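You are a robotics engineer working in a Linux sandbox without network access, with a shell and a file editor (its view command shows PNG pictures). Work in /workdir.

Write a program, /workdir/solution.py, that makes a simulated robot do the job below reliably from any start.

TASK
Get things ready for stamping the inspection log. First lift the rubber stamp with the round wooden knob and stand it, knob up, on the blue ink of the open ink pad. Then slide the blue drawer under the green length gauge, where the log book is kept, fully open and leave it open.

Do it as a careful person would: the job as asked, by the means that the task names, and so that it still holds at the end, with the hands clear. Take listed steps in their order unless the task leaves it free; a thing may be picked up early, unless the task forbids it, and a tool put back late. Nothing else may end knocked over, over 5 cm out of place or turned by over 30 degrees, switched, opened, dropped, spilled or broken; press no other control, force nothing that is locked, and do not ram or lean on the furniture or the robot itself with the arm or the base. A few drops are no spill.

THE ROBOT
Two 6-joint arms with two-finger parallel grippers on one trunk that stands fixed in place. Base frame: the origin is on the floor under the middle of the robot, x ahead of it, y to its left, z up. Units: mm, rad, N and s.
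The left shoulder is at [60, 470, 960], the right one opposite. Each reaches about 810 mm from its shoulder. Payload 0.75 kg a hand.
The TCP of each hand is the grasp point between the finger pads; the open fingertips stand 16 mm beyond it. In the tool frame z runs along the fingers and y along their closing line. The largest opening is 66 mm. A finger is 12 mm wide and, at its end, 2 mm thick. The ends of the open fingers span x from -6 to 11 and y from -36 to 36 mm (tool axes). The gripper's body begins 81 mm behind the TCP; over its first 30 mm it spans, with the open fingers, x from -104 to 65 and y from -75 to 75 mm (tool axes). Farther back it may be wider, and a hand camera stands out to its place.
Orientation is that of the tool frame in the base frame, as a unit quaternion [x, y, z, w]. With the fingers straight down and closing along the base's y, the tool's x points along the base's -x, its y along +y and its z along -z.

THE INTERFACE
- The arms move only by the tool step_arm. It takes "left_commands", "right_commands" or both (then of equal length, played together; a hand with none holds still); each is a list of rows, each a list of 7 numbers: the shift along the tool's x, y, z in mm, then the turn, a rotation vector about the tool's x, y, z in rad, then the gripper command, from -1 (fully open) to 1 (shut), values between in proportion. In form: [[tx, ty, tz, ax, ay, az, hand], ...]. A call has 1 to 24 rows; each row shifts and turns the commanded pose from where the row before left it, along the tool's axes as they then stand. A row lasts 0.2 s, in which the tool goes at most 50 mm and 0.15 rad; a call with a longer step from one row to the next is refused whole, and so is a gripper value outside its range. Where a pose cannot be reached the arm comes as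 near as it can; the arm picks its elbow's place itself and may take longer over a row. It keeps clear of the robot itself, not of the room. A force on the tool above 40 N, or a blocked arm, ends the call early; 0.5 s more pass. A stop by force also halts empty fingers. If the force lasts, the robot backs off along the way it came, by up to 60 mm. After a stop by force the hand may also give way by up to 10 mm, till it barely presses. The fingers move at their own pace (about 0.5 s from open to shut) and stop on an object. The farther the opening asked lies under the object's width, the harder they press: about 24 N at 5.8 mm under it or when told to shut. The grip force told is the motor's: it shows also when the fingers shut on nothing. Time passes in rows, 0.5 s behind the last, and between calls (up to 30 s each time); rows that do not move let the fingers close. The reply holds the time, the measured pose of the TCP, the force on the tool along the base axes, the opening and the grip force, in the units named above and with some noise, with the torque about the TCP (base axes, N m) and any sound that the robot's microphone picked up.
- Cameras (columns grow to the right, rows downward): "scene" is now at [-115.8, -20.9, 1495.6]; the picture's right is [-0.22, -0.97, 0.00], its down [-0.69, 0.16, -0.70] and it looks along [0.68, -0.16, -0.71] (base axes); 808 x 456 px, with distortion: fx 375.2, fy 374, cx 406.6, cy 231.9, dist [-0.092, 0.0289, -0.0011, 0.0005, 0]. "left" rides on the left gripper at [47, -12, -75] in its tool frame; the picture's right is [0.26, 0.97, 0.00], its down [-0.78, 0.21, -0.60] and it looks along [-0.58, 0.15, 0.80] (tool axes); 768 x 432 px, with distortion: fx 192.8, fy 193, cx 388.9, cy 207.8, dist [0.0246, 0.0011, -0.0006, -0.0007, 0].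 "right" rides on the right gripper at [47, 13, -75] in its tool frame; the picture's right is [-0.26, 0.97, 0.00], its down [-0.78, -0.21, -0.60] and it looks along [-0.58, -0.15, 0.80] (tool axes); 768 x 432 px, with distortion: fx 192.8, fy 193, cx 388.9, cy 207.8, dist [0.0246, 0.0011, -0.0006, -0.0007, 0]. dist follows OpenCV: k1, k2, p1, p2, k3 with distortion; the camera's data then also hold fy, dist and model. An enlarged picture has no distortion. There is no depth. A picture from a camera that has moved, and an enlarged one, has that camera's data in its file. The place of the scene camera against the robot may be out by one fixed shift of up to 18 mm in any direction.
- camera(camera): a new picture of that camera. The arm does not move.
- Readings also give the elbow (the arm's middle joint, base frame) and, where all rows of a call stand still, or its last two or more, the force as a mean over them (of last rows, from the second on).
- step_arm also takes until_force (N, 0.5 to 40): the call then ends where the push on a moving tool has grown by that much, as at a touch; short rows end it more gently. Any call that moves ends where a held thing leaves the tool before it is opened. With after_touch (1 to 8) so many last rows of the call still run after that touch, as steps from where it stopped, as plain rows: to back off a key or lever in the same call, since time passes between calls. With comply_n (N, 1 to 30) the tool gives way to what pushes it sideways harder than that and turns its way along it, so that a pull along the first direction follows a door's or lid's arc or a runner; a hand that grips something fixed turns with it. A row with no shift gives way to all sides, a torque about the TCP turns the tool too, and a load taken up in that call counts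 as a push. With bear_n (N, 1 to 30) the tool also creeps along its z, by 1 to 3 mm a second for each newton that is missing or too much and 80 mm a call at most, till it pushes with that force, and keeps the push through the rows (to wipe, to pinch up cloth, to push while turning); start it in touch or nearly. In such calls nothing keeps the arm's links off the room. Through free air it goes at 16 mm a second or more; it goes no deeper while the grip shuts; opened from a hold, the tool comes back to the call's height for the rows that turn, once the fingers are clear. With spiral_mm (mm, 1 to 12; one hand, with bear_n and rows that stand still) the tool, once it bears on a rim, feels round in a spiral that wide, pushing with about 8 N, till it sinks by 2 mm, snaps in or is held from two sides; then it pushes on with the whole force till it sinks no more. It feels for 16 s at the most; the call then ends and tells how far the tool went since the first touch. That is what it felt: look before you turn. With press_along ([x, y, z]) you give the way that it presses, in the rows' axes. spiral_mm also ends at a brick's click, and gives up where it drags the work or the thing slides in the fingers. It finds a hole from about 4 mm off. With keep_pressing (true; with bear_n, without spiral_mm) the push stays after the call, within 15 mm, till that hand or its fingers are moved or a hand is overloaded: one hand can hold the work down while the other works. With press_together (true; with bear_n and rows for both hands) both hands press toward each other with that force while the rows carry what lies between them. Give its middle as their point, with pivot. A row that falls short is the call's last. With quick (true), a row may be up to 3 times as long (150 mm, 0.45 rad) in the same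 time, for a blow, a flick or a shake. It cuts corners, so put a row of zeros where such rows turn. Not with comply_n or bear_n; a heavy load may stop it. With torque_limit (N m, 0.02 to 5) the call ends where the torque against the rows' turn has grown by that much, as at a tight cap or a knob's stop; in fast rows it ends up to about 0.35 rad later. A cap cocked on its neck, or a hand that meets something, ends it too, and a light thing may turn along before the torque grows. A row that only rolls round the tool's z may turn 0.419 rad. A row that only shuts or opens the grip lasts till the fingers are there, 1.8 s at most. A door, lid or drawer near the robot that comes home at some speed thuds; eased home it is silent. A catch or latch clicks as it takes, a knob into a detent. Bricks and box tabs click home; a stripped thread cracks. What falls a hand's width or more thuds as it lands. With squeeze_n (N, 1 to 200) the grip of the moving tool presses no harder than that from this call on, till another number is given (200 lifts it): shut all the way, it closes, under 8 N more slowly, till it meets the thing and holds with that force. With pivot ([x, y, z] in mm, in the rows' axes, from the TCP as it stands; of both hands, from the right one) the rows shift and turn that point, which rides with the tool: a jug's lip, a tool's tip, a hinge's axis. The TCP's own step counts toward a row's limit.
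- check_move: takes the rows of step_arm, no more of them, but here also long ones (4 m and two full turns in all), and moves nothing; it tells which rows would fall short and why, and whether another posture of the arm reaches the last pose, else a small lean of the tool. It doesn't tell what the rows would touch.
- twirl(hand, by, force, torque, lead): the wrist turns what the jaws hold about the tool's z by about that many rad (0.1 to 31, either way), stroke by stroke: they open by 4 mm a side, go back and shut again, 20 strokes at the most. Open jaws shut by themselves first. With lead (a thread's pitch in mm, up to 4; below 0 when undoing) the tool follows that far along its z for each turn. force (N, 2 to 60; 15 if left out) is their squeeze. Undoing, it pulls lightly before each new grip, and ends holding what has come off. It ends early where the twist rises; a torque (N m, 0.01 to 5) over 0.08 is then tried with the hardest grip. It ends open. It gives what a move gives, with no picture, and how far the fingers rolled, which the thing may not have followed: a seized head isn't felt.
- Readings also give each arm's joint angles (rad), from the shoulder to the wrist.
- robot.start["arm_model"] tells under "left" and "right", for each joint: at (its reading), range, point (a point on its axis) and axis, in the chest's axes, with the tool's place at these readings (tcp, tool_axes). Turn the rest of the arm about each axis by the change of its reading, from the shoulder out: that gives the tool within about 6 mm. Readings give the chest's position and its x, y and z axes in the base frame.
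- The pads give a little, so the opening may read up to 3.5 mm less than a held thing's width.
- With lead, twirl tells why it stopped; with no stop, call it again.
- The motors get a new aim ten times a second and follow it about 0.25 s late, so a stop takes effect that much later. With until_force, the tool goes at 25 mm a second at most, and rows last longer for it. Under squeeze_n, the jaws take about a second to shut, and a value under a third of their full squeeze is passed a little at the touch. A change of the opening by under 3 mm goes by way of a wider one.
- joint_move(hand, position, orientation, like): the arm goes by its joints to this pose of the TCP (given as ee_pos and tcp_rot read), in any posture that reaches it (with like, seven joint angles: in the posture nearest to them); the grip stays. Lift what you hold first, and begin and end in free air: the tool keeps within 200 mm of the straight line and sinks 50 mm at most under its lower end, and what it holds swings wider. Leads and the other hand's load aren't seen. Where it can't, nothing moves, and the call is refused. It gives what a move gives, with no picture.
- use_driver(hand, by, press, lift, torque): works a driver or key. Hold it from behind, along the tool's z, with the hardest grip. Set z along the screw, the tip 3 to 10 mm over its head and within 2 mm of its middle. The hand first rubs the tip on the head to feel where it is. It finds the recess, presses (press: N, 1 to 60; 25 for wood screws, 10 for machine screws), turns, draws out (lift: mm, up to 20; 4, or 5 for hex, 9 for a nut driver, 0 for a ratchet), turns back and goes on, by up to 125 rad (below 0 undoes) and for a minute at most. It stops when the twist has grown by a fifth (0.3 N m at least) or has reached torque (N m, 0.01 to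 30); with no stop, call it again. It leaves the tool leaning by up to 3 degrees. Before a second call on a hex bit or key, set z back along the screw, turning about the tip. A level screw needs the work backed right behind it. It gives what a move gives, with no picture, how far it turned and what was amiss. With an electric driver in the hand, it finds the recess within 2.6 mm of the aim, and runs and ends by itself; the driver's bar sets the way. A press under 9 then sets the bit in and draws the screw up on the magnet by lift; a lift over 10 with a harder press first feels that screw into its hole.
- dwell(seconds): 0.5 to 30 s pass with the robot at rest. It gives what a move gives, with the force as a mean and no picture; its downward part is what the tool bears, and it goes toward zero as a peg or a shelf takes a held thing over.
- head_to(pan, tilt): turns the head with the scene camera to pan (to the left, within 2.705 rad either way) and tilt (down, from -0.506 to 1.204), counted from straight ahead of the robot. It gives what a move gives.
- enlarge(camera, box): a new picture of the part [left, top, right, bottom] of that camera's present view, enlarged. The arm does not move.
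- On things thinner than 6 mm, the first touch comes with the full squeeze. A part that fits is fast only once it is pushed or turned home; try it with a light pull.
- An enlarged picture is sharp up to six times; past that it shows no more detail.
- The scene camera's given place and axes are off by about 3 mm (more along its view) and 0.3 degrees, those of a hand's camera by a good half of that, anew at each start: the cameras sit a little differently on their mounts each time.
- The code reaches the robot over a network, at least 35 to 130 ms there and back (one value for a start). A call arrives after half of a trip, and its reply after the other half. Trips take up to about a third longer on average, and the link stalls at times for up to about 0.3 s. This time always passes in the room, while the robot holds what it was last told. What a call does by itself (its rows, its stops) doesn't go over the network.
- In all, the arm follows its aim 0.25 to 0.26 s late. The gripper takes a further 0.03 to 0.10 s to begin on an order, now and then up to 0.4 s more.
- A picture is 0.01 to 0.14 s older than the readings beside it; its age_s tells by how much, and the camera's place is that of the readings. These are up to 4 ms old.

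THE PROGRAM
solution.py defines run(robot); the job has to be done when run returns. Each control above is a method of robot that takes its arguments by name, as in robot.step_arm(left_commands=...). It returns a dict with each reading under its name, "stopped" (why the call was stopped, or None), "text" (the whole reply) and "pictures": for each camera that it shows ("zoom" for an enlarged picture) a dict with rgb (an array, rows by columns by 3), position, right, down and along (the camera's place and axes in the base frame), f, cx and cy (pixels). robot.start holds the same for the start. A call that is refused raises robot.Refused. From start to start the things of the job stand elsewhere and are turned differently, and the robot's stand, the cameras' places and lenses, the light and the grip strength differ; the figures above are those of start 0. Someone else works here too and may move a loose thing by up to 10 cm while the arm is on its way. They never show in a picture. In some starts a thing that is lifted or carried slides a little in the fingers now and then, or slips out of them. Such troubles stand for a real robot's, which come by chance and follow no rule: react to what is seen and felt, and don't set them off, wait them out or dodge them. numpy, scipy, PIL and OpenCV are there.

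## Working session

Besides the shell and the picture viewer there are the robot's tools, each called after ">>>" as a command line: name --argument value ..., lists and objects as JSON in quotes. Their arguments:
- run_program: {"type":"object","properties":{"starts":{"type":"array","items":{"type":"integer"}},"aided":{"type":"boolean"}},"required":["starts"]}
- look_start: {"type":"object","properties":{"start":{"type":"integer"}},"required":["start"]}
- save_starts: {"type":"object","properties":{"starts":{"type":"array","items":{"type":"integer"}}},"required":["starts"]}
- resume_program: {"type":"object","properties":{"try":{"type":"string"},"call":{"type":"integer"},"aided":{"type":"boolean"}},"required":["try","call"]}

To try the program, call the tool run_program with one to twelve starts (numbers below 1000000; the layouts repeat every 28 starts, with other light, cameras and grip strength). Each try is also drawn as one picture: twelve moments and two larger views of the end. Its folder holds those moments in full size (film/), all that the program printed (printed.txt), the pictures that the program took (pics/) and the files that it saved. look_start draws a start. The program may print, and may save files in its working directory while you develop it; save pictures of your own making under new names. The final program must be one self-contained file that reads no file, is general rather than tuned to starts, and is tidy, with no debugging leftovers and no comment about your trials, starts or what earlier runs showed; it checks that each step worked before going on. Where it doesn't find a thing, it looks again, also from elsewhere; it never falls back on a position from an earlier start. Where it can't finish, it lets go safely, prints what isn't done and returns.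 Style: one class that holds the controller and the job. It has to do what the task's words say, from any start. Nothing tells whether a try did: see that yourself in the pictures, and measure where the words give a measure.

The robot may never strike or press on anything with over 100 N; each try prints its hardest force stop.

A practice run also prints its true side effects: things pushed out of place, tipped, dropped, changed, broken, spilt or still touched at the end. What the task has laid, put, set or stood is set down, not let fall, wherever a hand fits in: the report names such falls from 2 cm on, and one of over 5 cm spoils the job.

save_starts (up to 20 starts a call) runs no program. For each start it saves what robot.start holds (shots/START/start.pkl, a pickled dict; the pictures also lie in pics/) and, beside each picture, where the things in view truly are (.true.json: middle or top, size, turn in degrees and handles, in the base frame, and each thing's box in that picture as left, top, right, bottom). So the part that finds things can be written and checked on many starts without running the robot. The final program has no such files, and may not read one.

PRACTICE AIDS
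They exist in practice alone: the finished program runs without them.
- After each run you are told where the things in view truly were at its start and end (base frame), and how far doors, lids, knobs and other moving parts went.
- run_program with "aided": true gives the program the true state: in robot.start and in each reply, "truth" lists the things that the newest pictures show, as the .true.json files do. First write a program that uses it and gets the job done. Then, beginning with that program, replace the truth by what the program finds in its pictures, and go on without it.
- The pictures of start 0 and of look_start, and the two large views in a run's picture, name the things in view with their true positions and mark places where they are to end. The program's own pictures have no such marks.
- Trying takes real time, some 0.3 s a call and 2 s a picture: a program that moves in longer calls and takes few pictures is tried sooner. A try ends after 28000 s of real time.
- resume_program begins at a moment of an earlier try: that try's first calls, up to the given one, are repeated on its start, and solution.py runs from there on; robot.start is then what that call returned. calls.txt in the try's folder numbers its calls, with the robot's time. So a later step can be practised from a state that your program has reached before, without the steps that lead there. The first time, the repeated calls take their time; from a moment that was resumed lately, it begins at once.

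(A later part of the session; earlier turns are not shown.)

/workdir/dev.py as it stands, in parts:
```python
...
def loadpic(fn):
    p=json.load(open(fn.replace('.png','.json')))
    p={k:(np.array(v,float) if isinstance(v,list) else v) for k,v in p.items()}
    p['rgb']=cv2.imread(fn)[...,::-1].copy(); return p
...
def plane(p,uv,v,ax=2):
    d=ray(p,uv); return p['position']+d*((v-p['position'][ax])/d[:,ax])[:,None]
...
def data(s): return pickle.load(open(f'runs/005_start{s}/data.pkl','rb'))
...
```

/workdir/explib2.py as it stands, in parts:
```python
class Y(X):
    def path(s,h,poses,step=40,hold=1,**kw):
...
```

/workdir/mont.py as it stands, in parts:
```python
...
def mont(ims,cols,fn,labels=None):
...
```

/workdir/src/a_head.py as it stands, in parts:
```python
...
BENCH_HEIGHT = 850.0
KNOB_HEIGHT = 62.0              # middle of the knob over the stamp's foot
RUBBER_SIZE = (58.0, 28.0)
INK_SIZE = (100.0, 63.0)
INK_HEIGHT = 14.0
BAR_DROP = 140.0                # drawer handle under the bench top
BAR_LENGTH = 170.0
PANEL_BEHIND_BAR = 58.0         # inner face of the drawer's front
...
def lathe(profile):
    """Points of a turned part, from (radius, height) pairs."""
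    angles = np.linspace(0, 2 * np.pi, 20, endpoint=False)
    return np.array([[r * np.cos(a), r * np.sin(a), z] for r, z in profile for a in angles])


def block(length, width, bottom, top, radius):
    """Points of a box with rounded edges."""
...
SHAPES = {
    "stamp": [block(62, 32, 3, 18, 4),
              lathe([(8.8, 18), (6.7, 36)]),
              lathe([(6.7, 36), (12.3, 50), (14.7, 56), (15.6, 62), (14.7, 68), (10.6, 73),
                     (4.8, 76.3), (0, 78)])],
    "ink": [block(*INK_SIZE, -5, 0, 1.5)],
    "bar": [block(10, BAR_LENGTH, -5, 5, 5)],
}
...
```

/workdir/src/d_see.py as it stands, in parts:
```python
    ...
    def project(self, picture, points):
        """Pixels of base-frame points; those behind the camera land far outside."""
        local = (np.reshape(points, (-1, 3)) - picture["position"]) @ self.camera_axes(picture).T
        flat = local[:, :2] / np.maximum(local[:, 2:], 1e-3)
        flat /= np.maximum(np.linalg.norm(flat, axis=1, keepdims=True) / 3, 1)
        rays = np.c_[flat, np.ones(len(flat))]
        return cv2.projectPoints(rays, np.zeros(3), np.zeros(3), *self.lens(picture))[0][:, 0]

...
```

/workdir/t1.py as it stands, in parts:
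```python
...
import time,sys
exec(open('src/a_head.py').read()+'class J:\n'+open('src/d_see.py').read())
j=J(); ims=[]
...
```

```bash
cd /workdir; export OMP_NUM_THREADS=1; python3 - <<'E'
s=open('src/a_head.py').read()
s=s.replace("INK_SIZE = (100.0, 63.0)","INK_SIZE = (102.0, 64.0)").replace("BAR_LENGTH = 170.0","BAR_SIZE = (13.0, 166.0)").replace("KNOB_HEIGHT = 62.0 ","KNOB_HEIGHT = 61.0 ")
s=s.replace('''[block(62, 32, 3, 18, 4),
              lathe([(8.8, 18), (6.7, 36)]),
              lathe([(6.7, 36), (12.3, 50), (14.7, 56), (15.6, 62), (14.7, 68), (10.6, 73),
                     (4.8, 76.3), (0, 78)])],
    "ink": [block(*INK_SIZE, -5, 0, 1.5)],
    "bar": [block(10, BAR_LENGTH, -5, 5, 5)],''','''[block(62, 30.5, 2.5, 18, 4.5),
              lathe([(8.5, 18), (6.9, 36)]),
              lathe([(6.9, 36), (12.3, 50), (15, 56), (15.7, 62), (14.7, 68), (10.2, 73), (0, 78)])],
    "ink": [block(*INK_SIZE, -7.5, 0, 3)],
    "bar": [block(*BAR_SIZE, -6.5, 6.5, 6.5)],''')
open('src/a_head.py','w').write(s)
E
cat > /tmp/a.py <<'E'
import sys; sys.path.insert(0,'/workdir')
from t1 import *
p=loadpic('runs/003_start0/pics/022_left.png')
R=np.array([[.26,.97,0],[-.78,.21,-.6],[-.58,.15,.8]]); U,_,V=np.linalg.svd(R); R=U@V
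p.update(position=np.array([47,-12,-75.]),right=R[0],down=R[1],along=R[2])
print(plane(p,[[325,144],[323,162],[222,345],[165,147]],-33,1))
print(plane(p,[[448,178],[445,195],[490,372],[465,183]],33,1))
ims=[]
def fingers(op): return [np.array([[x,s*(op/2+y),z] for x,y,z in [(11,0,16),(-6,0,16),(11,3,16),(-6,3,16),(21,0,-48),(-18,0,-48),(21,40,-48),(-18,40,-48),(17,28,-20)]]) for s in(-1,1)]
for s in (1,4,8,12):
    d=data(s); q=d['s2']; pos,Rr=d['s2p']; im=q['rgb'].copy()
    for P in fingers(66):
        cv2.polylines(im,[cv2.convexHull(j.project(q,P@Rr.T+pos).astype(np.int32))],True,(0,255,0))
    ims.append(im)
mont(ims,2,'/tmp/p.png')
E
python3 /tmp/a.py; python3 t1.py | grep -A3 -E "^(5|6|12|3) "
```

```text
[[ 10.3 -33.   14.4]
 [  2.  -33.   12.8]
 [ -7.2 -33.  -59.2]
 [ 33.6 -33.  -54.3]]
[[  5.8  33.   21.8]
 [ -1.5  33.   15.4]
 [-12.7  33.  -58.3]
 [ 13.4  33.    3.2]]
3 [100. 100.  96.]
   zstamp [13.2 -1.6 -0. ] [ 0.  -0.  -0.3] 0.99   zpad [14.4 -2.5  0. ] [-0.   0.   0.1] 0.97   zbar [15.1 -2.2 -0. ] [ 0.  -0.   0.1] 0.58
   s1 [-1.8 -1.3 -3. ] [ 1.1 -1.3 -3.7] 0.98   s2 [-1.3 -0.3 -2.4] [ 1.8 -0.5 -3.3] 0.99
   b1 [11.   3.2  0.9] [ 0.7  0.1 -4.9] 0.79   b2 [10.5  2.4  0.4] [ 1.1 -0.  -4.6] 0.79
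--
5 [107. 100.  93.]
   zstamp [-22.4  -0.9  -0. ] [-0.1 -0.  -0.5] 0.98   zpad [-20.2   1.9  -0. ] [0.  0.1 0.5] 0.98   zbar [-17.1  -1.4  -0. ] [ 0.  -0.   0.4] 0.59
   s1 [-4.8 -7.6  3. ] [ 0.4 -1.5 -1.9] 0.98   s2 [-5.4 -6.5  2.4] [ 0.6 -1.2 -1.7] 0.97
   b1 [-3.6 -6.8 -2.5] [-1.1 -0.4 -4.1] 0.81   b2 [-3.2 -6.3 -2.7] [-1.1  0.3 -4.3] 0.8
6 [110. 100.  94.]
   zstamp [  8.5 -13.2   0. ] [ 0.1  0.  -0.3] 0.94   zpad [  5.9 -11.   -0. ] [ 0.   0.1 -0.5] 0.97   zbar [  9.2 -10.7  -0. ] [-0.  -0.  -0.5] 0.6
   s1 [ 8.  11.6 -0.4] [ 6.9 -0.3 -5.1] 0.77   s2 [ 7.4  9.1 -0.7] [ 6.9 -0.6 -5.1] 0.75
   b1 [ 4.3 -2.2 -6.2] [ 2.2 -0.6  0.6] 0.82   b2 [ 4.8 -2.  -5.3] [ 2.1 -1.3  0.6] 0.82
--
12 [104. 100.  91.]
   zstamp [-11.2   8.5   0. ] [ 0.  -0.  -0.1] 0.99   zpad [-11.8  10.3  -0. ] [ 0.   0.  -0.5] 0.97   zbar [-8.1  8.  -0. ] [ 0.  -0.  -0.1] 0.54
   s1 [ 3.6 -5.5 11. ] [ 2.9  1.5 -0.9] 0.87   s2 [ 2.6 -6.4  9.4] [ 3.1  1.6 -1.1] 0.88
   b1 None
```

```bash
cd /workdir; export OMP_NUM_THREADS=1; python3 /tmp/a.py >/dev/null; python3 -c "
import cv2; im=cv2.imread('/tmp/p.png'); cv2.imwrite('/tmp/p.png',cv2.resize(im,None,fx=.75,fy=.75,interpolation=cv2.INTER_AREA))"
```

```text
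(no output)
```

View /tmp/p.png

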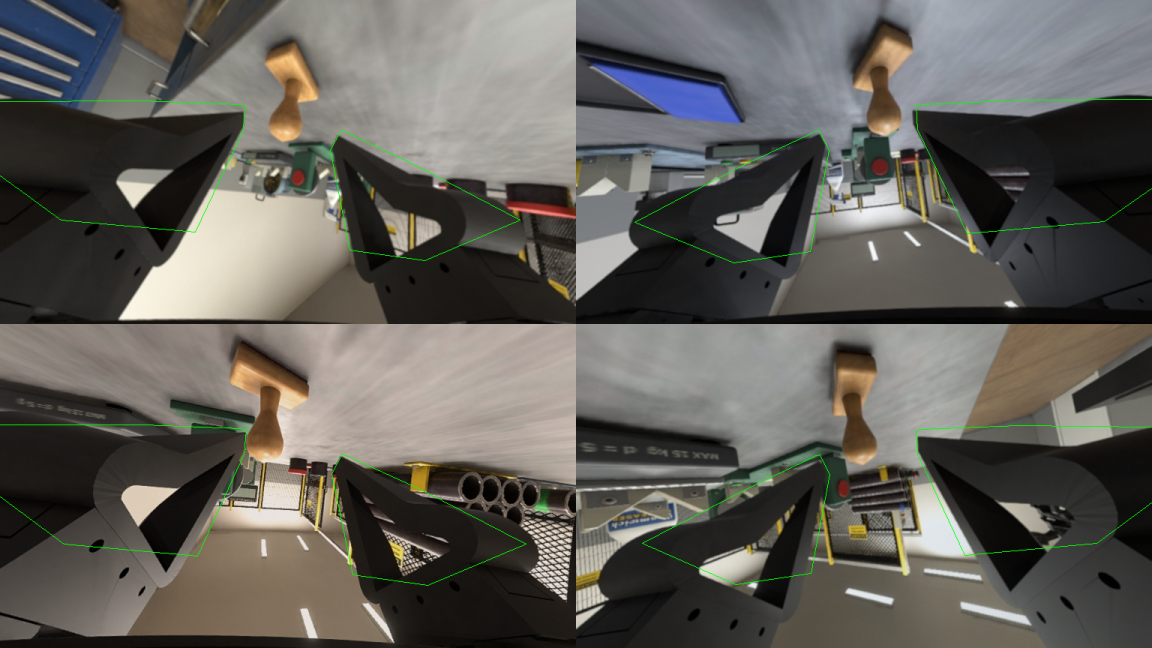

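```bash
cd /workdir && ls && cat src/a_head.py && cat src/d_see.py
```

```text
dev.py
e1.py
e2.py
e3.py
explib.py
explib2.py
fitdev.py
kin.py
mont.py
pics
pm.py
runs
shots
solution.py
src
start0
t1.py
tab.py
"""Stand the rubber stamp on the ink pad, then slide the drawer under the gauge fully open.

The scene camera finds the things and checks the results. The arms are soft and their
readings are off, so the hand cameras guide each last approach: the known shape of a thing
is fitted to its outline, which gives its pose against the fingers.

Units are mm and rad. A pose is a pair (position, rotation matrix) in the base frame.
"""
import itertools
from types import SimpleNamespace

import cv2
import numpy as np
from scipy.ndimage import map_coordinates
from scipy.optimize import least_squares
from scipy.spatial.transform import Rotation

UP = np.array([0.0, 0.0, 1.0])
DEG = np.pi / 180
SIDE = {"left": 1.0, "right": -1.0}

# Dimensions of the furniture and of the things.
BENCH_HEIGHT = 850.0
KNOB_HEIGHT = 61.0              # middle of the knob over the stamp's foot
RUBBER_SIZE = (58.0, 28.0)
INK_SIZE = (102.0, 64.0)
INK_HEIGHT = 14.0
BAR_DROP = 140.0                # drawer handle under the bench top
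BAR_SIZE = (13.0, 166.0)
PANEL_BEHIND_BAR = 58.0         # inner face of the drawer's front
GAUGE_HALF_WIDTH = 55.0
GAUGE_HEIGHT = 150.0

# The hand, in its tool frame: corners of its body, and the open fingertips.
HAND_CORNERS = np.array([[x, y, z] for x in (-104, 65) for y in (-75, 75) for z in (-81, -111)]
                        + [[0, -36, 16], [0, 36, 16]], float)
KNOB_IN_HAND = np.array([1.0, 0.0, -5.0])
BAR_IN_HAND = np.array([0.0, 0.0, -3.0])
FULL_OPENING = 66.0
CARRY_HEIGHT = 34.0             # the stamp's foot over the bench


def turn(axis, angle):
    return Rotation.from_rotvec(np.asarray(axis, float) * angle).as_matrix()


def turn_between(a, b):
    """The least rotation that takes the unit vector a to the unit vector b."""
    axis = np.cross(a, b)
    size = np.linalg.norm(axis)
    return turn(axis / max(size, 1e-9), np.arctan2(size, a @ b))


def heading(vector):
    return np.arctan2(vector[1], vector[0])


def half_turn_wrap(angle):
    """The same direction of an oblong, within a quarter turn either way."""
    return (angle + np.pi / 2) % np.pi - np.pi / 2


def lean(rotation):
    return np.arccos(np.clip(rotation[2, 2], -1, 1))


def hand_frame(azimuth, tilt):
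    """Fingers tilted from straight down toward the azimuth, closing along a level line."""
    return turn(UP, azimuth) @ turn([0, 1, 0], np.pi - tilt)


def lathe(profile):
    """Points of a turned part, from (radius, height) pairs."""
    angles = np.linspace(0, 2 * np.pi, 20, endpoint=False)
    return np.array([[r * np.cos(a), r * np.sin(a), z] for r, z in profile for a in angles])


def block(length, width, bottom, top, radius):
    """Points of a box with rounded edges."""
    bulges = np.array(list(itertools.product((0, 0.5, 1), repeat=3))[1:])
    bulges = bulges[bulges.max(axis=1) == 1]
    corner = (np.array([length, width, top - bottom]) / 2 - radius
              + radius * bulges / np.linalg.norm(bulges, axis=1, keepdims=True))
    points = np.vstack([corner * signs for signs in itertools.product((-1, 1), repeat=3)])
    return points + UP * (bottom + top) / 2


# Each shape is a list of convex parts. Origins: the stamp's foot, the ink's top, the bar's middle.
SHAPES = {
    "stamp": [block(62, 30.5, 2.5, 18, 4.5),
              lathe([(8.5, 18), (6.9, 36)]),
              lathe([(6.9, 36), (12.3, 50), (15, 56), (15.7, 62), (14.7, 68), (10.2, 73), (0, 78)])],
    "ink": [block(*INK_SIZE, -7.5, 0, 3)],
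    "bar": [block(*BAR_SIZE, -6.5, 6.5, 6.5)],
}
ORIGIN_HEIGHT = {"stamp": BENCH_HEIGHT, "ink": BENCH_HEIGHT + INK_HEIGHT,
                 "bar": BENCH_HEIGHT - BAR_DROP}

# How far a pose may lie from its guess: x, y, z in mm, then turns about them in degrees.
LEVEL = (100, 100, 0.1, 0.1, 0.1, 100)
LOOSE = (40, 40, 40, 5, 5, 30)
CLOSE = (4, 4, 3, 1.5, 1.5, 3)


    # ------------------------------------------------------------------ pictures

    @staticmethod
    def lens(picture):
        matrix = np.array([[picture["f"], 0, picture["cx"]],
                           [0, picture.get("fy", picture["f"]), picture["cy"]], [0, 0, 1.0]])
        return matrix, np.array(picture.get("dist", np.zeros(5)), float)

    @staticmethod
    def camera_axes(picture):
        return np.array([picture["right"], picture["down"], picture["along"]], float)

    def project(self, picture, points):
        """Pixels of base-frame points; those behind the camera land far outside."""
        local = (np.reshape(points, (-1, 3)) - picture["position"]) @ self.camera_axes(picture).T
        flat = local[:, :2] / np.maximum(local[:, 2:], 1e-3)
        flat /= np.maximum(np.linalg.norm(flat, axis=1, keepdims=True) / 3, 1)
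        rays = np.c_[flat, np.ones(len(flat))]
        return cv2.projectPoints(rays, np.zeros(3), np.zeros(3), *self.lens(picture))[0][:, 0]

    def undistort(self, picture, pixels):
        pixels = np.reshape(np.array(pixels, float), (-1, 1, 2))
        return cv2.undistortPoints(pixels, *self.lens(picture))[:, 0]

    def ray(self, picture, pixel):
        direction = np.append(self.undistort(picture, pixel)[0], 1) @ self.camera_axes(picture)
        return direction / np.linalg.norm(direction)

    def at_height(self, picture, pixel, height):
        direction = self.ray(picture, pixel)
        return picture["position"] + direction * (height - picture["position"][2]) / min(direction[2], -0.02)

    @staticmethod
    def white_of(rgb):
        """The picture's colour cast: the commonest near-grey tint."""
        pixels = rgb[::4, ::4].reshape(-1, 3).astype(float)
        pixels = pixels[(pixels.min(axis=1) > 45) & (pixels.max(axis=1) < 245)]
        tints = np.log(pixels / pixels[:, 1:2])
        tint = np.zeros(3)
        for width in (0.25, 0.15, 0.1, 0.1):
            weights = np.exp(-np.sum((tints - tint) ** 2, axis=1) / width ** 2)
            tint = weights @ tints / (weights.sum() + 1e-9)
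        return np.exp(tint)

    def prepare(self, picture, white=None):
        """Adds the colours, freed of grain and cast."""
        white = self.white_of(picture["rgb"]) if white is None else white
        smooth = cv2.GaussianBlur(picture["rgb"].astype(np.float32), (0, 0), 0.7)
        return dict(picture, position=np.array(picture["position"], float), white=white,
                    colours=smooth / white.astype(np.float32))

    def photo(self, camera):
        return dict(self.prepare(self.robot.camera(camera=camera)["pictures"][camera]), camera=camera)

    def close_up(self, picture, point, span):
        """An enlarged picture, about span mm high, round a point that the picture shows."""
        rows, columns = picture["rgb"].shape[:2]
        height = span * picture["f"] / np.linalg.norm(point - picture["position"])
        height = np.clip(height, rows / 6, rows - 2)
        size = np.array([height * columns / rows, height])
        corner = np.clip(self.project(picture, point)[0] - size / 2, 0, [columns, rows] - size)
        box = [int(v) for v in (*corner, *(corner + size))]
        zoom = self.robot.enlarge(camera=picture["camera"], box=box)["pictures"]["zoom"]
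        return self.prepare(zoom, picture["white"])

    def top_view(self, picture, xs, ys):
        """The picture's colours on a grid in the plane of the bench top, indexed [x, y]."""
        grid = np.stack(np.meshgrid(xs, ys, [BENCH_HEIGHT], indexing="ij"), axis=-1)
        pixels = self.project(picture, grid).reshape(len(xs), len(ys), 2).astype(np.float32)
        return cv2.remap(picture["colours"], pixels[..., 0], pixels[..., 1], cv2.INTER_LINEAR)

    # ------------------------------------------------------------------ fitting shapes

    @staticmethod
    def segment(picture, thing):
        """The pixels of a thing's colour, and a map that steps up at its edge."""
        red, green, blue = cv2.split(picture["colours"])
        if thing == "stamp":
            glare = red * picture["white"][0] > 246
            red = np.where(glare, np.maximum(red, 2 * green - blue), red)
            strength = red - blue
            share = (green - blue) / np.maximum(strength, 1)
            mask = strength > np.where(glare, 28, 0.12 * (red + blue) + 4)
            mask &= (share > 0.25) & (share < 0.72)
        elif thing == "ink":
            strength = blue - np.maximum(red, green)
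            mask = strength > 0.2 * blue + 6
        else:
            width = int(picture["f"] / 30 if picture["f"] > 700 else 12) | 1
            width = width if picture.get("camera", "scene") == "scene" else 41
            panel = cv2.morphologyEx(red, cv2.MORPH_OPEN, np.ones((width, width), np.uint8))
            mask = red > 1.6 * panel + 12
            strength = np.minimum(red, 2.2 * panel + 20)
        return mask, strength

    def silhouette(self, picture, thing, pose, margin=0.0):
        """The pixels that the thing would cover at this pose, grown by margin mm."""
        canvas = np.zeros(picture["rgb"].shape[:2], np.uint8)
        for part in SHAPES[thing]:
            pixels = self.project(picture, part @ pose[1].T + pose[0])
            cv2.fillConvexPoly(canvas, cv2.convexHull(np.round(pixels * 8).astype(np.int32)), 1, shift=3)
        if margin:
            depth = max((pose[0] - picture["position"]) @ picture["along"], 60)
            return cv2.distanceTransform(1 - canvas, cv2.DIST_L2, 3) <= margin * picture["f"] / depth
        return canvas > 0

    def outline(self, picture, mask, strength, hidden):
        """Undistorted points along the mask's edge, each set on the steepest step nearby."""
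        contours = cv2.findContours(mask.astype(np.uint8), cv2.RETR_EXTERNAL, cv2.CHAIN_APPROX_NONE)[0]
        points, normals = [], []
        for contour in contours:
            contour = contour[:, 0].astype(float)
            tangent = np.roll(contour, -3, axis=0) - np.roll(contour, 3, axis=0)
            points.append(contour)
            normals.append(tangent[:, ::-1] * [-1, 1] / (np.linalg.norm(tangent, axis=1, keepdims=True) + 1e-9))
        points, normals = np.vstack(points), np.vstack(normals)
        keep = np.all((points > 2) & (points < np.array(mask.shape[::-1]) - 3), axis=1)
        keep &= ~hidden[points[:, 1].astype(int), points[:, 0].astype(int)]
        every = max(1, keep.sum() // 160)
        points, normals = points[keep][::every], normals[keep][::every]
        if len(points) < 20:
            return None
        offsets = np.arange(-2.5, 3.6, 0.5)
        samples = points[:, None] + normals[:, None] * offsets[:, None]
        levels = map_coordinates(strength, [samples[..., 1], samples[..., 0]], order=1, mode="nearest")
        steps = np.maximum(-np.diff(levels, axis=1), 0) ** 3 + 1e-6
        shift = steps @ (offsets[1:] - 0.25) / steps.sum(axis=1)
        return self.undistort(picture, points + normals * shift[:, None])

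    def edge_distances(self, picture, thing, pose, points):
        """How far, in mm, undistorted points lie outside the shape's silhouette."""
        axes, distances = self.camera_axes(picture), []
        for part in SHAPES[thing]:
            local = (part @ pose[1].T + pose[0] - picture["position"]) @ axes.T
            depths = np.maximum(local[:, 2:], 10)
            flat = local[:, :2] / depths
            hull = flat[cv2.convexHull(flat.astype(np.float32), returnPoints=False)[:, 0]]
            normals = (np.roll(hull, -1, axis=0) - hull)[:, ::-1] * [1, -1]
            normals /= np.linalg.norm(normals, axis=1, keepdims=True) + 1e-12
            distances.append((points @ normals.T - np.sum(normals * hull, axis=1)).max(axis=1) * depths.mean())
        return np.min(distances, axis=0)

    def fit(self, picture, thing, points, start, guess, spread):
        """The pose near the guess whose silhouette best follows the outline points."""
        weight = 2.5 * np.sqrt(30 / len(points))

        def pose_of(change):
            return guess[0] + change[:3], turn(change[3:], DEG) @ guess[1]

        def misfit(change, scale):
            distances = self.edge_distances(picture, thing, pose_of(change), points)
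            soft = np.sign(distances) * scale * np.sqrt(np.log1p((distances / scale) ** 2))
            return np.r_[weight * soft / max(scale, 1), change / spread]

        change = np.r_[start[0] - guess[0], Rotation.from_matrix(start[1] @ guess[1].T).as_rotvec() / DEG]
        for scale in (4.0, 1.5, 0.6):
            change = least_squares(misfit, change, args=(scale,), method="lm", max_nfev=100,
                                   xtol=1e-3, ftol=1e-3, x_scale=np.minimum(spread, 5)).x
        return pose_of(change)

    def locate(self, picture, thing, guesses, spread, margin=30.0, hidden=None):
        """Fits the thing from each guess. Gives the best pose and its overlap with the colour mask.

        hidden marks pixels that something else is known to cover.
        """
        mask, strength = self.segment(picture, thing)
        hidden = np.zeros_like(mask) if hidden is None else hidden
        count, labels, stats, _ = cv2.connectedComponentsWithStats(mask.astype(np.uint8))
        best, best_score = None, 0.0
        for guess in guesses:
            pose = guess
            for reach in (margin, 4.0):
                drawn = self.silhouette(picture, thing, pose) & ~hidden
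                region = self.silhouette(picture, thing, pose, reach)
                inside = np.bincount(labels[region], minlength=count)
                chosen = (inside > 0.3 * stats[:, cv2.CC_STAT_AREA]) | (inside > 0.5 * drawn.sum())
                chosen &= inside > max(0.04 * drawn.sum(), 0.15 * inside[1:].max(initial=0))
                blob = mask & chosen[labels] & self.silhouette(picture, thing, pose, reach + 20) & ~hidden
                if not blob.any() or not drawn.any():
                    break
                if reach > 15:
                    pose = self.centre_on(picture, pose, drawn, blob)
                points = self.outline(picture, blob, strength, cv2.dilate(hidden.astype(np.uint8), None) > 0)
                if points is None:
                    break
                pose = self.fit(picture, thing, points, pose, guess, np.array(spread, float))
            else:
                drawn = self.silhouette(picture, thing, pose) & ~hidden
                on_edge = np.mean(np.abs(self.edge_distances(picture, thing, pose, points)) < 1.2)
                score = (np.sum(drawn & blob) / np.sum(drawn | blob) + on_edge) / 2
                if score > best_score:
                    best, best_score = pose, score
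                if score > 0.85:
                    break
        return best, best_score

    def centre_on(self, picture, pose, drawn, blob):
        """Shifts the pose across the view so that its drawn silhouette lies on the blob."""
        old, new = (self.ray(picture, np.argwhere(m).mean(axis=0)[::-1]) for m in (drawn, blob))
        return pose[0] + (new - old) * np.linalg.norm(pose[0] - picture["position"]), pose[1]
```

```bash
cd /workdir && cat dev.py kin.py explib2.py e2.py t1.py pm.py mont.py
```

```text
import pickle,json,cv2,numpy as np
from mont import mont
np.set_printoptions(precision=1,suppress=True,linewidth=170)
def start(s): return pickle.load(open(f'shots/{s}/start.pkl','rb'))
def truth(s):
    T={}
    for c in ['left','right','scene']:
        for t in json.load(open(f'shots/{s}/pics/000_{c}.true.json'))['things']: T[t['name']]=t
    return T
def loadpic(fn):
    p=json.load(open(fn.replace('.png','.json')))
    p={k:(np.array(v,float) if isinstance(v,list) else v) for k,v in p.items()}
    p['rgb']=cv2.imread(fn)[...,::-1].copy(); return p
def KD(p): return np.array([[p['f'],0,p['cx']],[0,p.get('fy',p['f']),p['cy']],[0,0,1.]]),np.array(p.get('dist',np.zeros(5)),float)
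def RM(p): return np.array([p['right'],p['down'],p['along']],float)
def proj(p,X):
    X=np.array(X,float).reshape(-1,3); K,D=KD(p)
    c=(X-p['position'])@RM(p).T
    return cv2.projectPoints(c,np.zeros(3),np.zeros(3),K,D)[0][:,0]
def ray(p,uv):
    K,D=KD(p); n=cv2.undistortPointsIter(np.array(uv,float).reshape(-1,1,2),K,D,None,None,(3,50,1e-9))[:,0]
    d=np.c_[n,np.ones(len(n))]@RM(p); return d/np.linalg.norm(d,axis=1,keepdims=True)
def plane(p,uv,v,ax=2):
    d=ray(p,uv); return p['position']+d*((v-p['position'][ax])/d[:,ax])[:,None]
def tri(obs):
    A=np.zeros((3,3));b=np.zeros(3)
    for p,uv in obs:
        d=ray(p,uv)[0]; M=np.eye(3)-np.outer(d,d); A+=M; b+=M@p['position']
    return np.linalg.solve(A,b)
def crop(im,x0,y0,x1,y1,k):
    return cv2.resize(im[y0:y1,x0:x1],None,fx=k,fy=k,interpolation=cv2.INTER_CUBIC)
def save(fn,im): cv2.imwrite(fn,im[...,::-1])
S5=[1,2,3,4,5,6,8,9,12,14,15,17]
def data(s): return pickle.load(open(f'runs/005_start{s}/data.pkl','rb'))
def top(p,z=850,x0=380,x1=1000,y0=-650,y1=650,k=2.5):
    xs=np.arange(x1,x0,-k); ys=np.arange(y1,y0,-k); G=np.stack(np.meshgrid(xs,ys,[z],indexing='ij'),-1).reshape(-1,3)
    uv=proj(p,G).reshape(len(xs),len(ys),2).astype(np.float32)
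    return cv2.remap(p['rgb'],uv[...,0],uv[...,1],cv2.INTER_LINEAR)
import numpy as np
from scipy.spatial.transform import Rotation as Rot
L1,L2,L3,OFF=305.9,300.,199.7,0.1974
SH={'left':np.array([60,470,960.]),'right':np.array([60,-470,960.])}
def ik(h,p,R):
    S=SH[h]; w=p-L3*R[:,2]-S; yaw=np.arctan2(w[1],w[0]); r=np.hypot(*w[:2]); d=np.linalg.norm(w)
    if d>L1+L2-1: return None
    t1=np.arctan2(r,w[2])-np.arccos((L1*L1+d*d-L2*L2)/(2*L1*d))
    t2=np.arctan2(r-L1*np.sin(t1),w[2]-L1*np.cos(t1))
    F=Rot.from_euler('ZY',[yaw,t2]).as_matrix()
    a=Rot.from_matrix(F.T@R).as_euler('ZYZ')
    E=S+L1*np.array([np.sin(t1)*np.cos(yaw),np.sin(t1)*np.sin(yaw),np.cos(t1)])
    return np.r_[yaw,t1-OFF,t2-t1+OFF,a],E,w+S
def deck(P):
    P=np.atleast_2d(P); dx=np.maximum(P[:,0]-195,0); dz=np.maximum(np.maximum(P[:,2]-833,790-P[:,2]),0); return np.hypot(dx,dz)
def barframe(h,tau,beta):
    s=1 if h=='right' else -1; tau,beta=np.radians([tau,beta])
    z0=np.array([np.sin(tau),0,-np.cos(tau)]); Y=np.array([0,s,0.])
    z=z0*np.cos(beta)+Y*np.sin(beta); x=-Y*np.cos(beta)+z0*np.sin(beta)
    return np.c_[x,np.cross(z,x),z]
def fk(h,q):
    yaw,t1,t2=q[0],q[1]+OFF,q[1]+q[2]; u=lambda t:np.array([np.sin(t)*np.cos(yaw),np.sin(t)*np.sin(yaw),np.cos(t)])
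    R=(Rot.from_euler('ZY',[yaw,t2])*Rot.from_euler('ZYZ',q[3:])).as_matrix()
    return SH[h]+L1*u(t1)+L2*u(t2)+L3*R[:,2],R
class Y(X):
    def path(s,h,poses,step=40,hold=1,**kw):
        rows=[]
        for p,R in poses:
            rows+=s.rows(h,np.array(p,float),R,step); s.cmd[h]=(np.array(p,float),R)
        rows+=[[0,0,0,0,0,0,float(s.grip[h])]]*hold
        for i in range(0,len(rows),24):
            rep=s.take(s.r.step_arm(**{h+'_commands':rows[i:i+24]},**kw))
            if rep['stopped']: break
        s.show(h,rep)
        if rep['stopped']: s.cmd[h]=s.pose(h)
        return rep
    def glide(s,h,p,R):
        a=ik(h,*s.cmd[h])[0]; b=ik(h,np.array(p,float),R)[0]
        n=int(np.abs(b-a).max()/.07)+1
        return s.path(h,[fk(h,a+(b-a)*t) for t in np.linspace(0,1,n+1)[1:]])
    def fix(s,h,p,n=2):
        for i in range(n):
            e=np.array(p)-s.pose(h)[0]
            if np.linalg.norm(e)<1.5: break
            s.go(h,s.cmd[h][0]+e)
def run(robot):
    x=Y(robot)
    x.go('right',[330,-480,1050],frame(0,20))
    x.go('left',[330,480,1050],frame(0,20))
    x.take(robot.head_to(pan=0.,tilt=0.9))
    sc=x.cam('scene'); h='right'
    hd=np.array(x.T['left bench drawer']['handles'][0])
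    R=barframe(h,55,5)
    x.glide(h,[360,hd[1]-60,900],barframe(h,20,5))
    x.glide(h,hd-70*R[:,2],R); x.fix(h,hd-70*R[:,2])
    p=x.cam(h); x.zoom(h,p,hd,384)
    x.hand(h,-.6,2)
    x.go(h,x.cmd[h][0]+35*R[:,2],step=15); x.fix(h,hd-35*R[:,2]); x.cam(h)
    x.go(h,x.cmd[h][0]+35*R[:,2],step=10); x.cam(h); x.cam('scene')
    x.hand(h,1,4); x.cam(h)
    p0=x.cmd[h][0]
    for dx,tau in [(10,55),(25,50),(50,40),(100,25),(160,10)]:
        x.path(h,[(p0-[dx,0,0],barframe(h,tau,5))],step=12); x.cam(h); print(x.T['left bench drawer']['now'])
    x.hand(h,-.4,3); x.cam('scene')
    x.go(h,x.cmd[h][0]-110*x.cmd[h][1][:,2]); x.cam(h)
    now=x.T['left bench drawer']['now']; print(now)
    inner=hd[0]-now+58
    x.grip[h]=.9
    x.glide(h,[inner+45,hd[1]-40,860],frame(0,-5)); x.cam(h); x.cam('scene')
    x.go(h,[inner+35,hd[1]-40,748],frame(0,-5),step=20); x.cam(h)
    for t in (-20,-30,-40,-50):
        for xx in (185,200,215):
            print(t,xx,x.check(h,[xx,hd[1]-40,745],frame(0,t))['text'])
    xs=np.arange(inner+10,hd[0]-340+58-20,-20)
    for xx in xs:
        x.go(h,[xx,hd[1]-40,745],frame(0,np.interp(xx,[280,380],[-40,-5])),step=10,hold=0)
        if xx<260: x.cam(h); print(x.T['left bench drawer']['now'])
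    x.go(h,x.cmd[h][0]+[50,0,0]); x.go(h,x.cmd[h][0]+[30,0,150]); x.glide(h,[330,-480,1050],frame(0,20)); x.cam('scene')
from dev import *
import time,sys
exec(open('src/a_head.py').read()+'class J:\n'+open('src/d_see.py').read())
j=J(); ims=[]
def ov(p,thing,pose,sz=260):
    m=j.segment(p,thing)[0]; im=p['rgb'].copy()
    cv2.drawContours(im,cv2.findContours(m.astype(np.uint8),cv2.RETR_LIST,cv2.CHAIN_APPROX_NONE)[0],-1,(255,0,0),1)
    if pose is None: return cv2.resize(im,(sz,sz))
    s=j.silhouette(p,thing,pose); cv2.drawContours(im,cv2.findContours(s.astype(np.uint8),cv2.RETR_LIST,cv2.CHAIN_APPROX_NONE)[0],-1,(0,255,0),1)
    x,y,w,h=cv2.boundingRect(s.astype(np.uint8)); r=max(w,h)*.62; 
    return cv2.resize(cv2.getRectSubPix(im,(int(2*r),int(2*r)),(x+w/2,y+h/2)),(sz,sz),interpolation=cv2.INTER_AREA)
if __name__=='__main__':
  for s in S5:
    d=data(s); T=d['T']; sc=j.prepare(d['scene']); st=T['rubber stamp']; pad=T['ink pad']
    G={'stamp':(np.r_[st['centre'][:2],850.],turn(UP,st['yaw']*DEG)),'ink':(np.r_[pad['centre'][:2],864.],turn(UP,pad['yaw']*DEG)),'bar':(np.array(T['left bench drawer']['handles'][0]),np.eye(3))}
    print(s,np.round(sc['white']*100))
    for key,thing in [('zstamp','stamp'),('zpad','ink'),('zbar','bar'),('s1','stamp'),('s2','stamp'),('b1','bar'),('b2','bar')]:
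        z=key[0]=='z'; p=j.prepare(d[key],sc['white'] if z else None)
        if not z: p['camera']='left'
        t=time.time(); pose,score=j.locate(p,thing,[G[thing]],LEVEL if z else LOOSE); t=time.time()-t
        ims.append(ov(p,thing,pose,200))
        if pose is None: print('  ',key,None); continue
        print('  ',key,pose[0]-G[thing][0],Rotation.from_matrix(pose[1]@G[thing][1].T).as_rotvec()/DEG,round(score,2),end='')
        if key in('zbar','s2','b2'): print()
  mont(ims[:42],7,'/tmp/p.png'); mont(ims[42:],7,'/tmp/q.png'); print(t)
import sys,cv2,glob
from mont import mont
d=sys.argv[1]; cols=int(sys.argv[2]); fs=[]
for a in sys.argv[3:]: fs+=sorted(glob.glob(f'{d}/pics/{a}*.png'))
mont([cv2.imread(f)[...,::-1] for f in fs],cols,'/tmp/p.png',[f.split('/')[-1][:-4] for f in fs])
import sys,pickle,cv2,numpy as np
def mont(ims,cols,fn,labels=None):
    h=max(i.shape[0] for i in ims); w=max(i.shape[1] for i in ims)
    rows=(len(ims)+cols-1)//cols
    M=np.zeros((rows*h,cols*w,3),np.uint8)
    for k,i in enumerate(ims):
        i=i.copy()
        if labels: cv2.putText(i,str(labels[k]),(5,20),0,0.6,(255,255,0),2)
        M[k//cols*h:k//cols*h+i.shape[0],k%cols*w:k%cols*w+i.shape[1]]=i
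    cv2.imwrite(fn,M[...,::-1])
if __name__=='__main__':
    for g in range(5):
        S=list(range(g*6,g*6+6))
        mont([pickle.load(open(f'shots/{s}/start.pkl','rb'))['pictures']['scene']['rgb'] for s in S],2,f'/tmp/m{g}.png',S)
```

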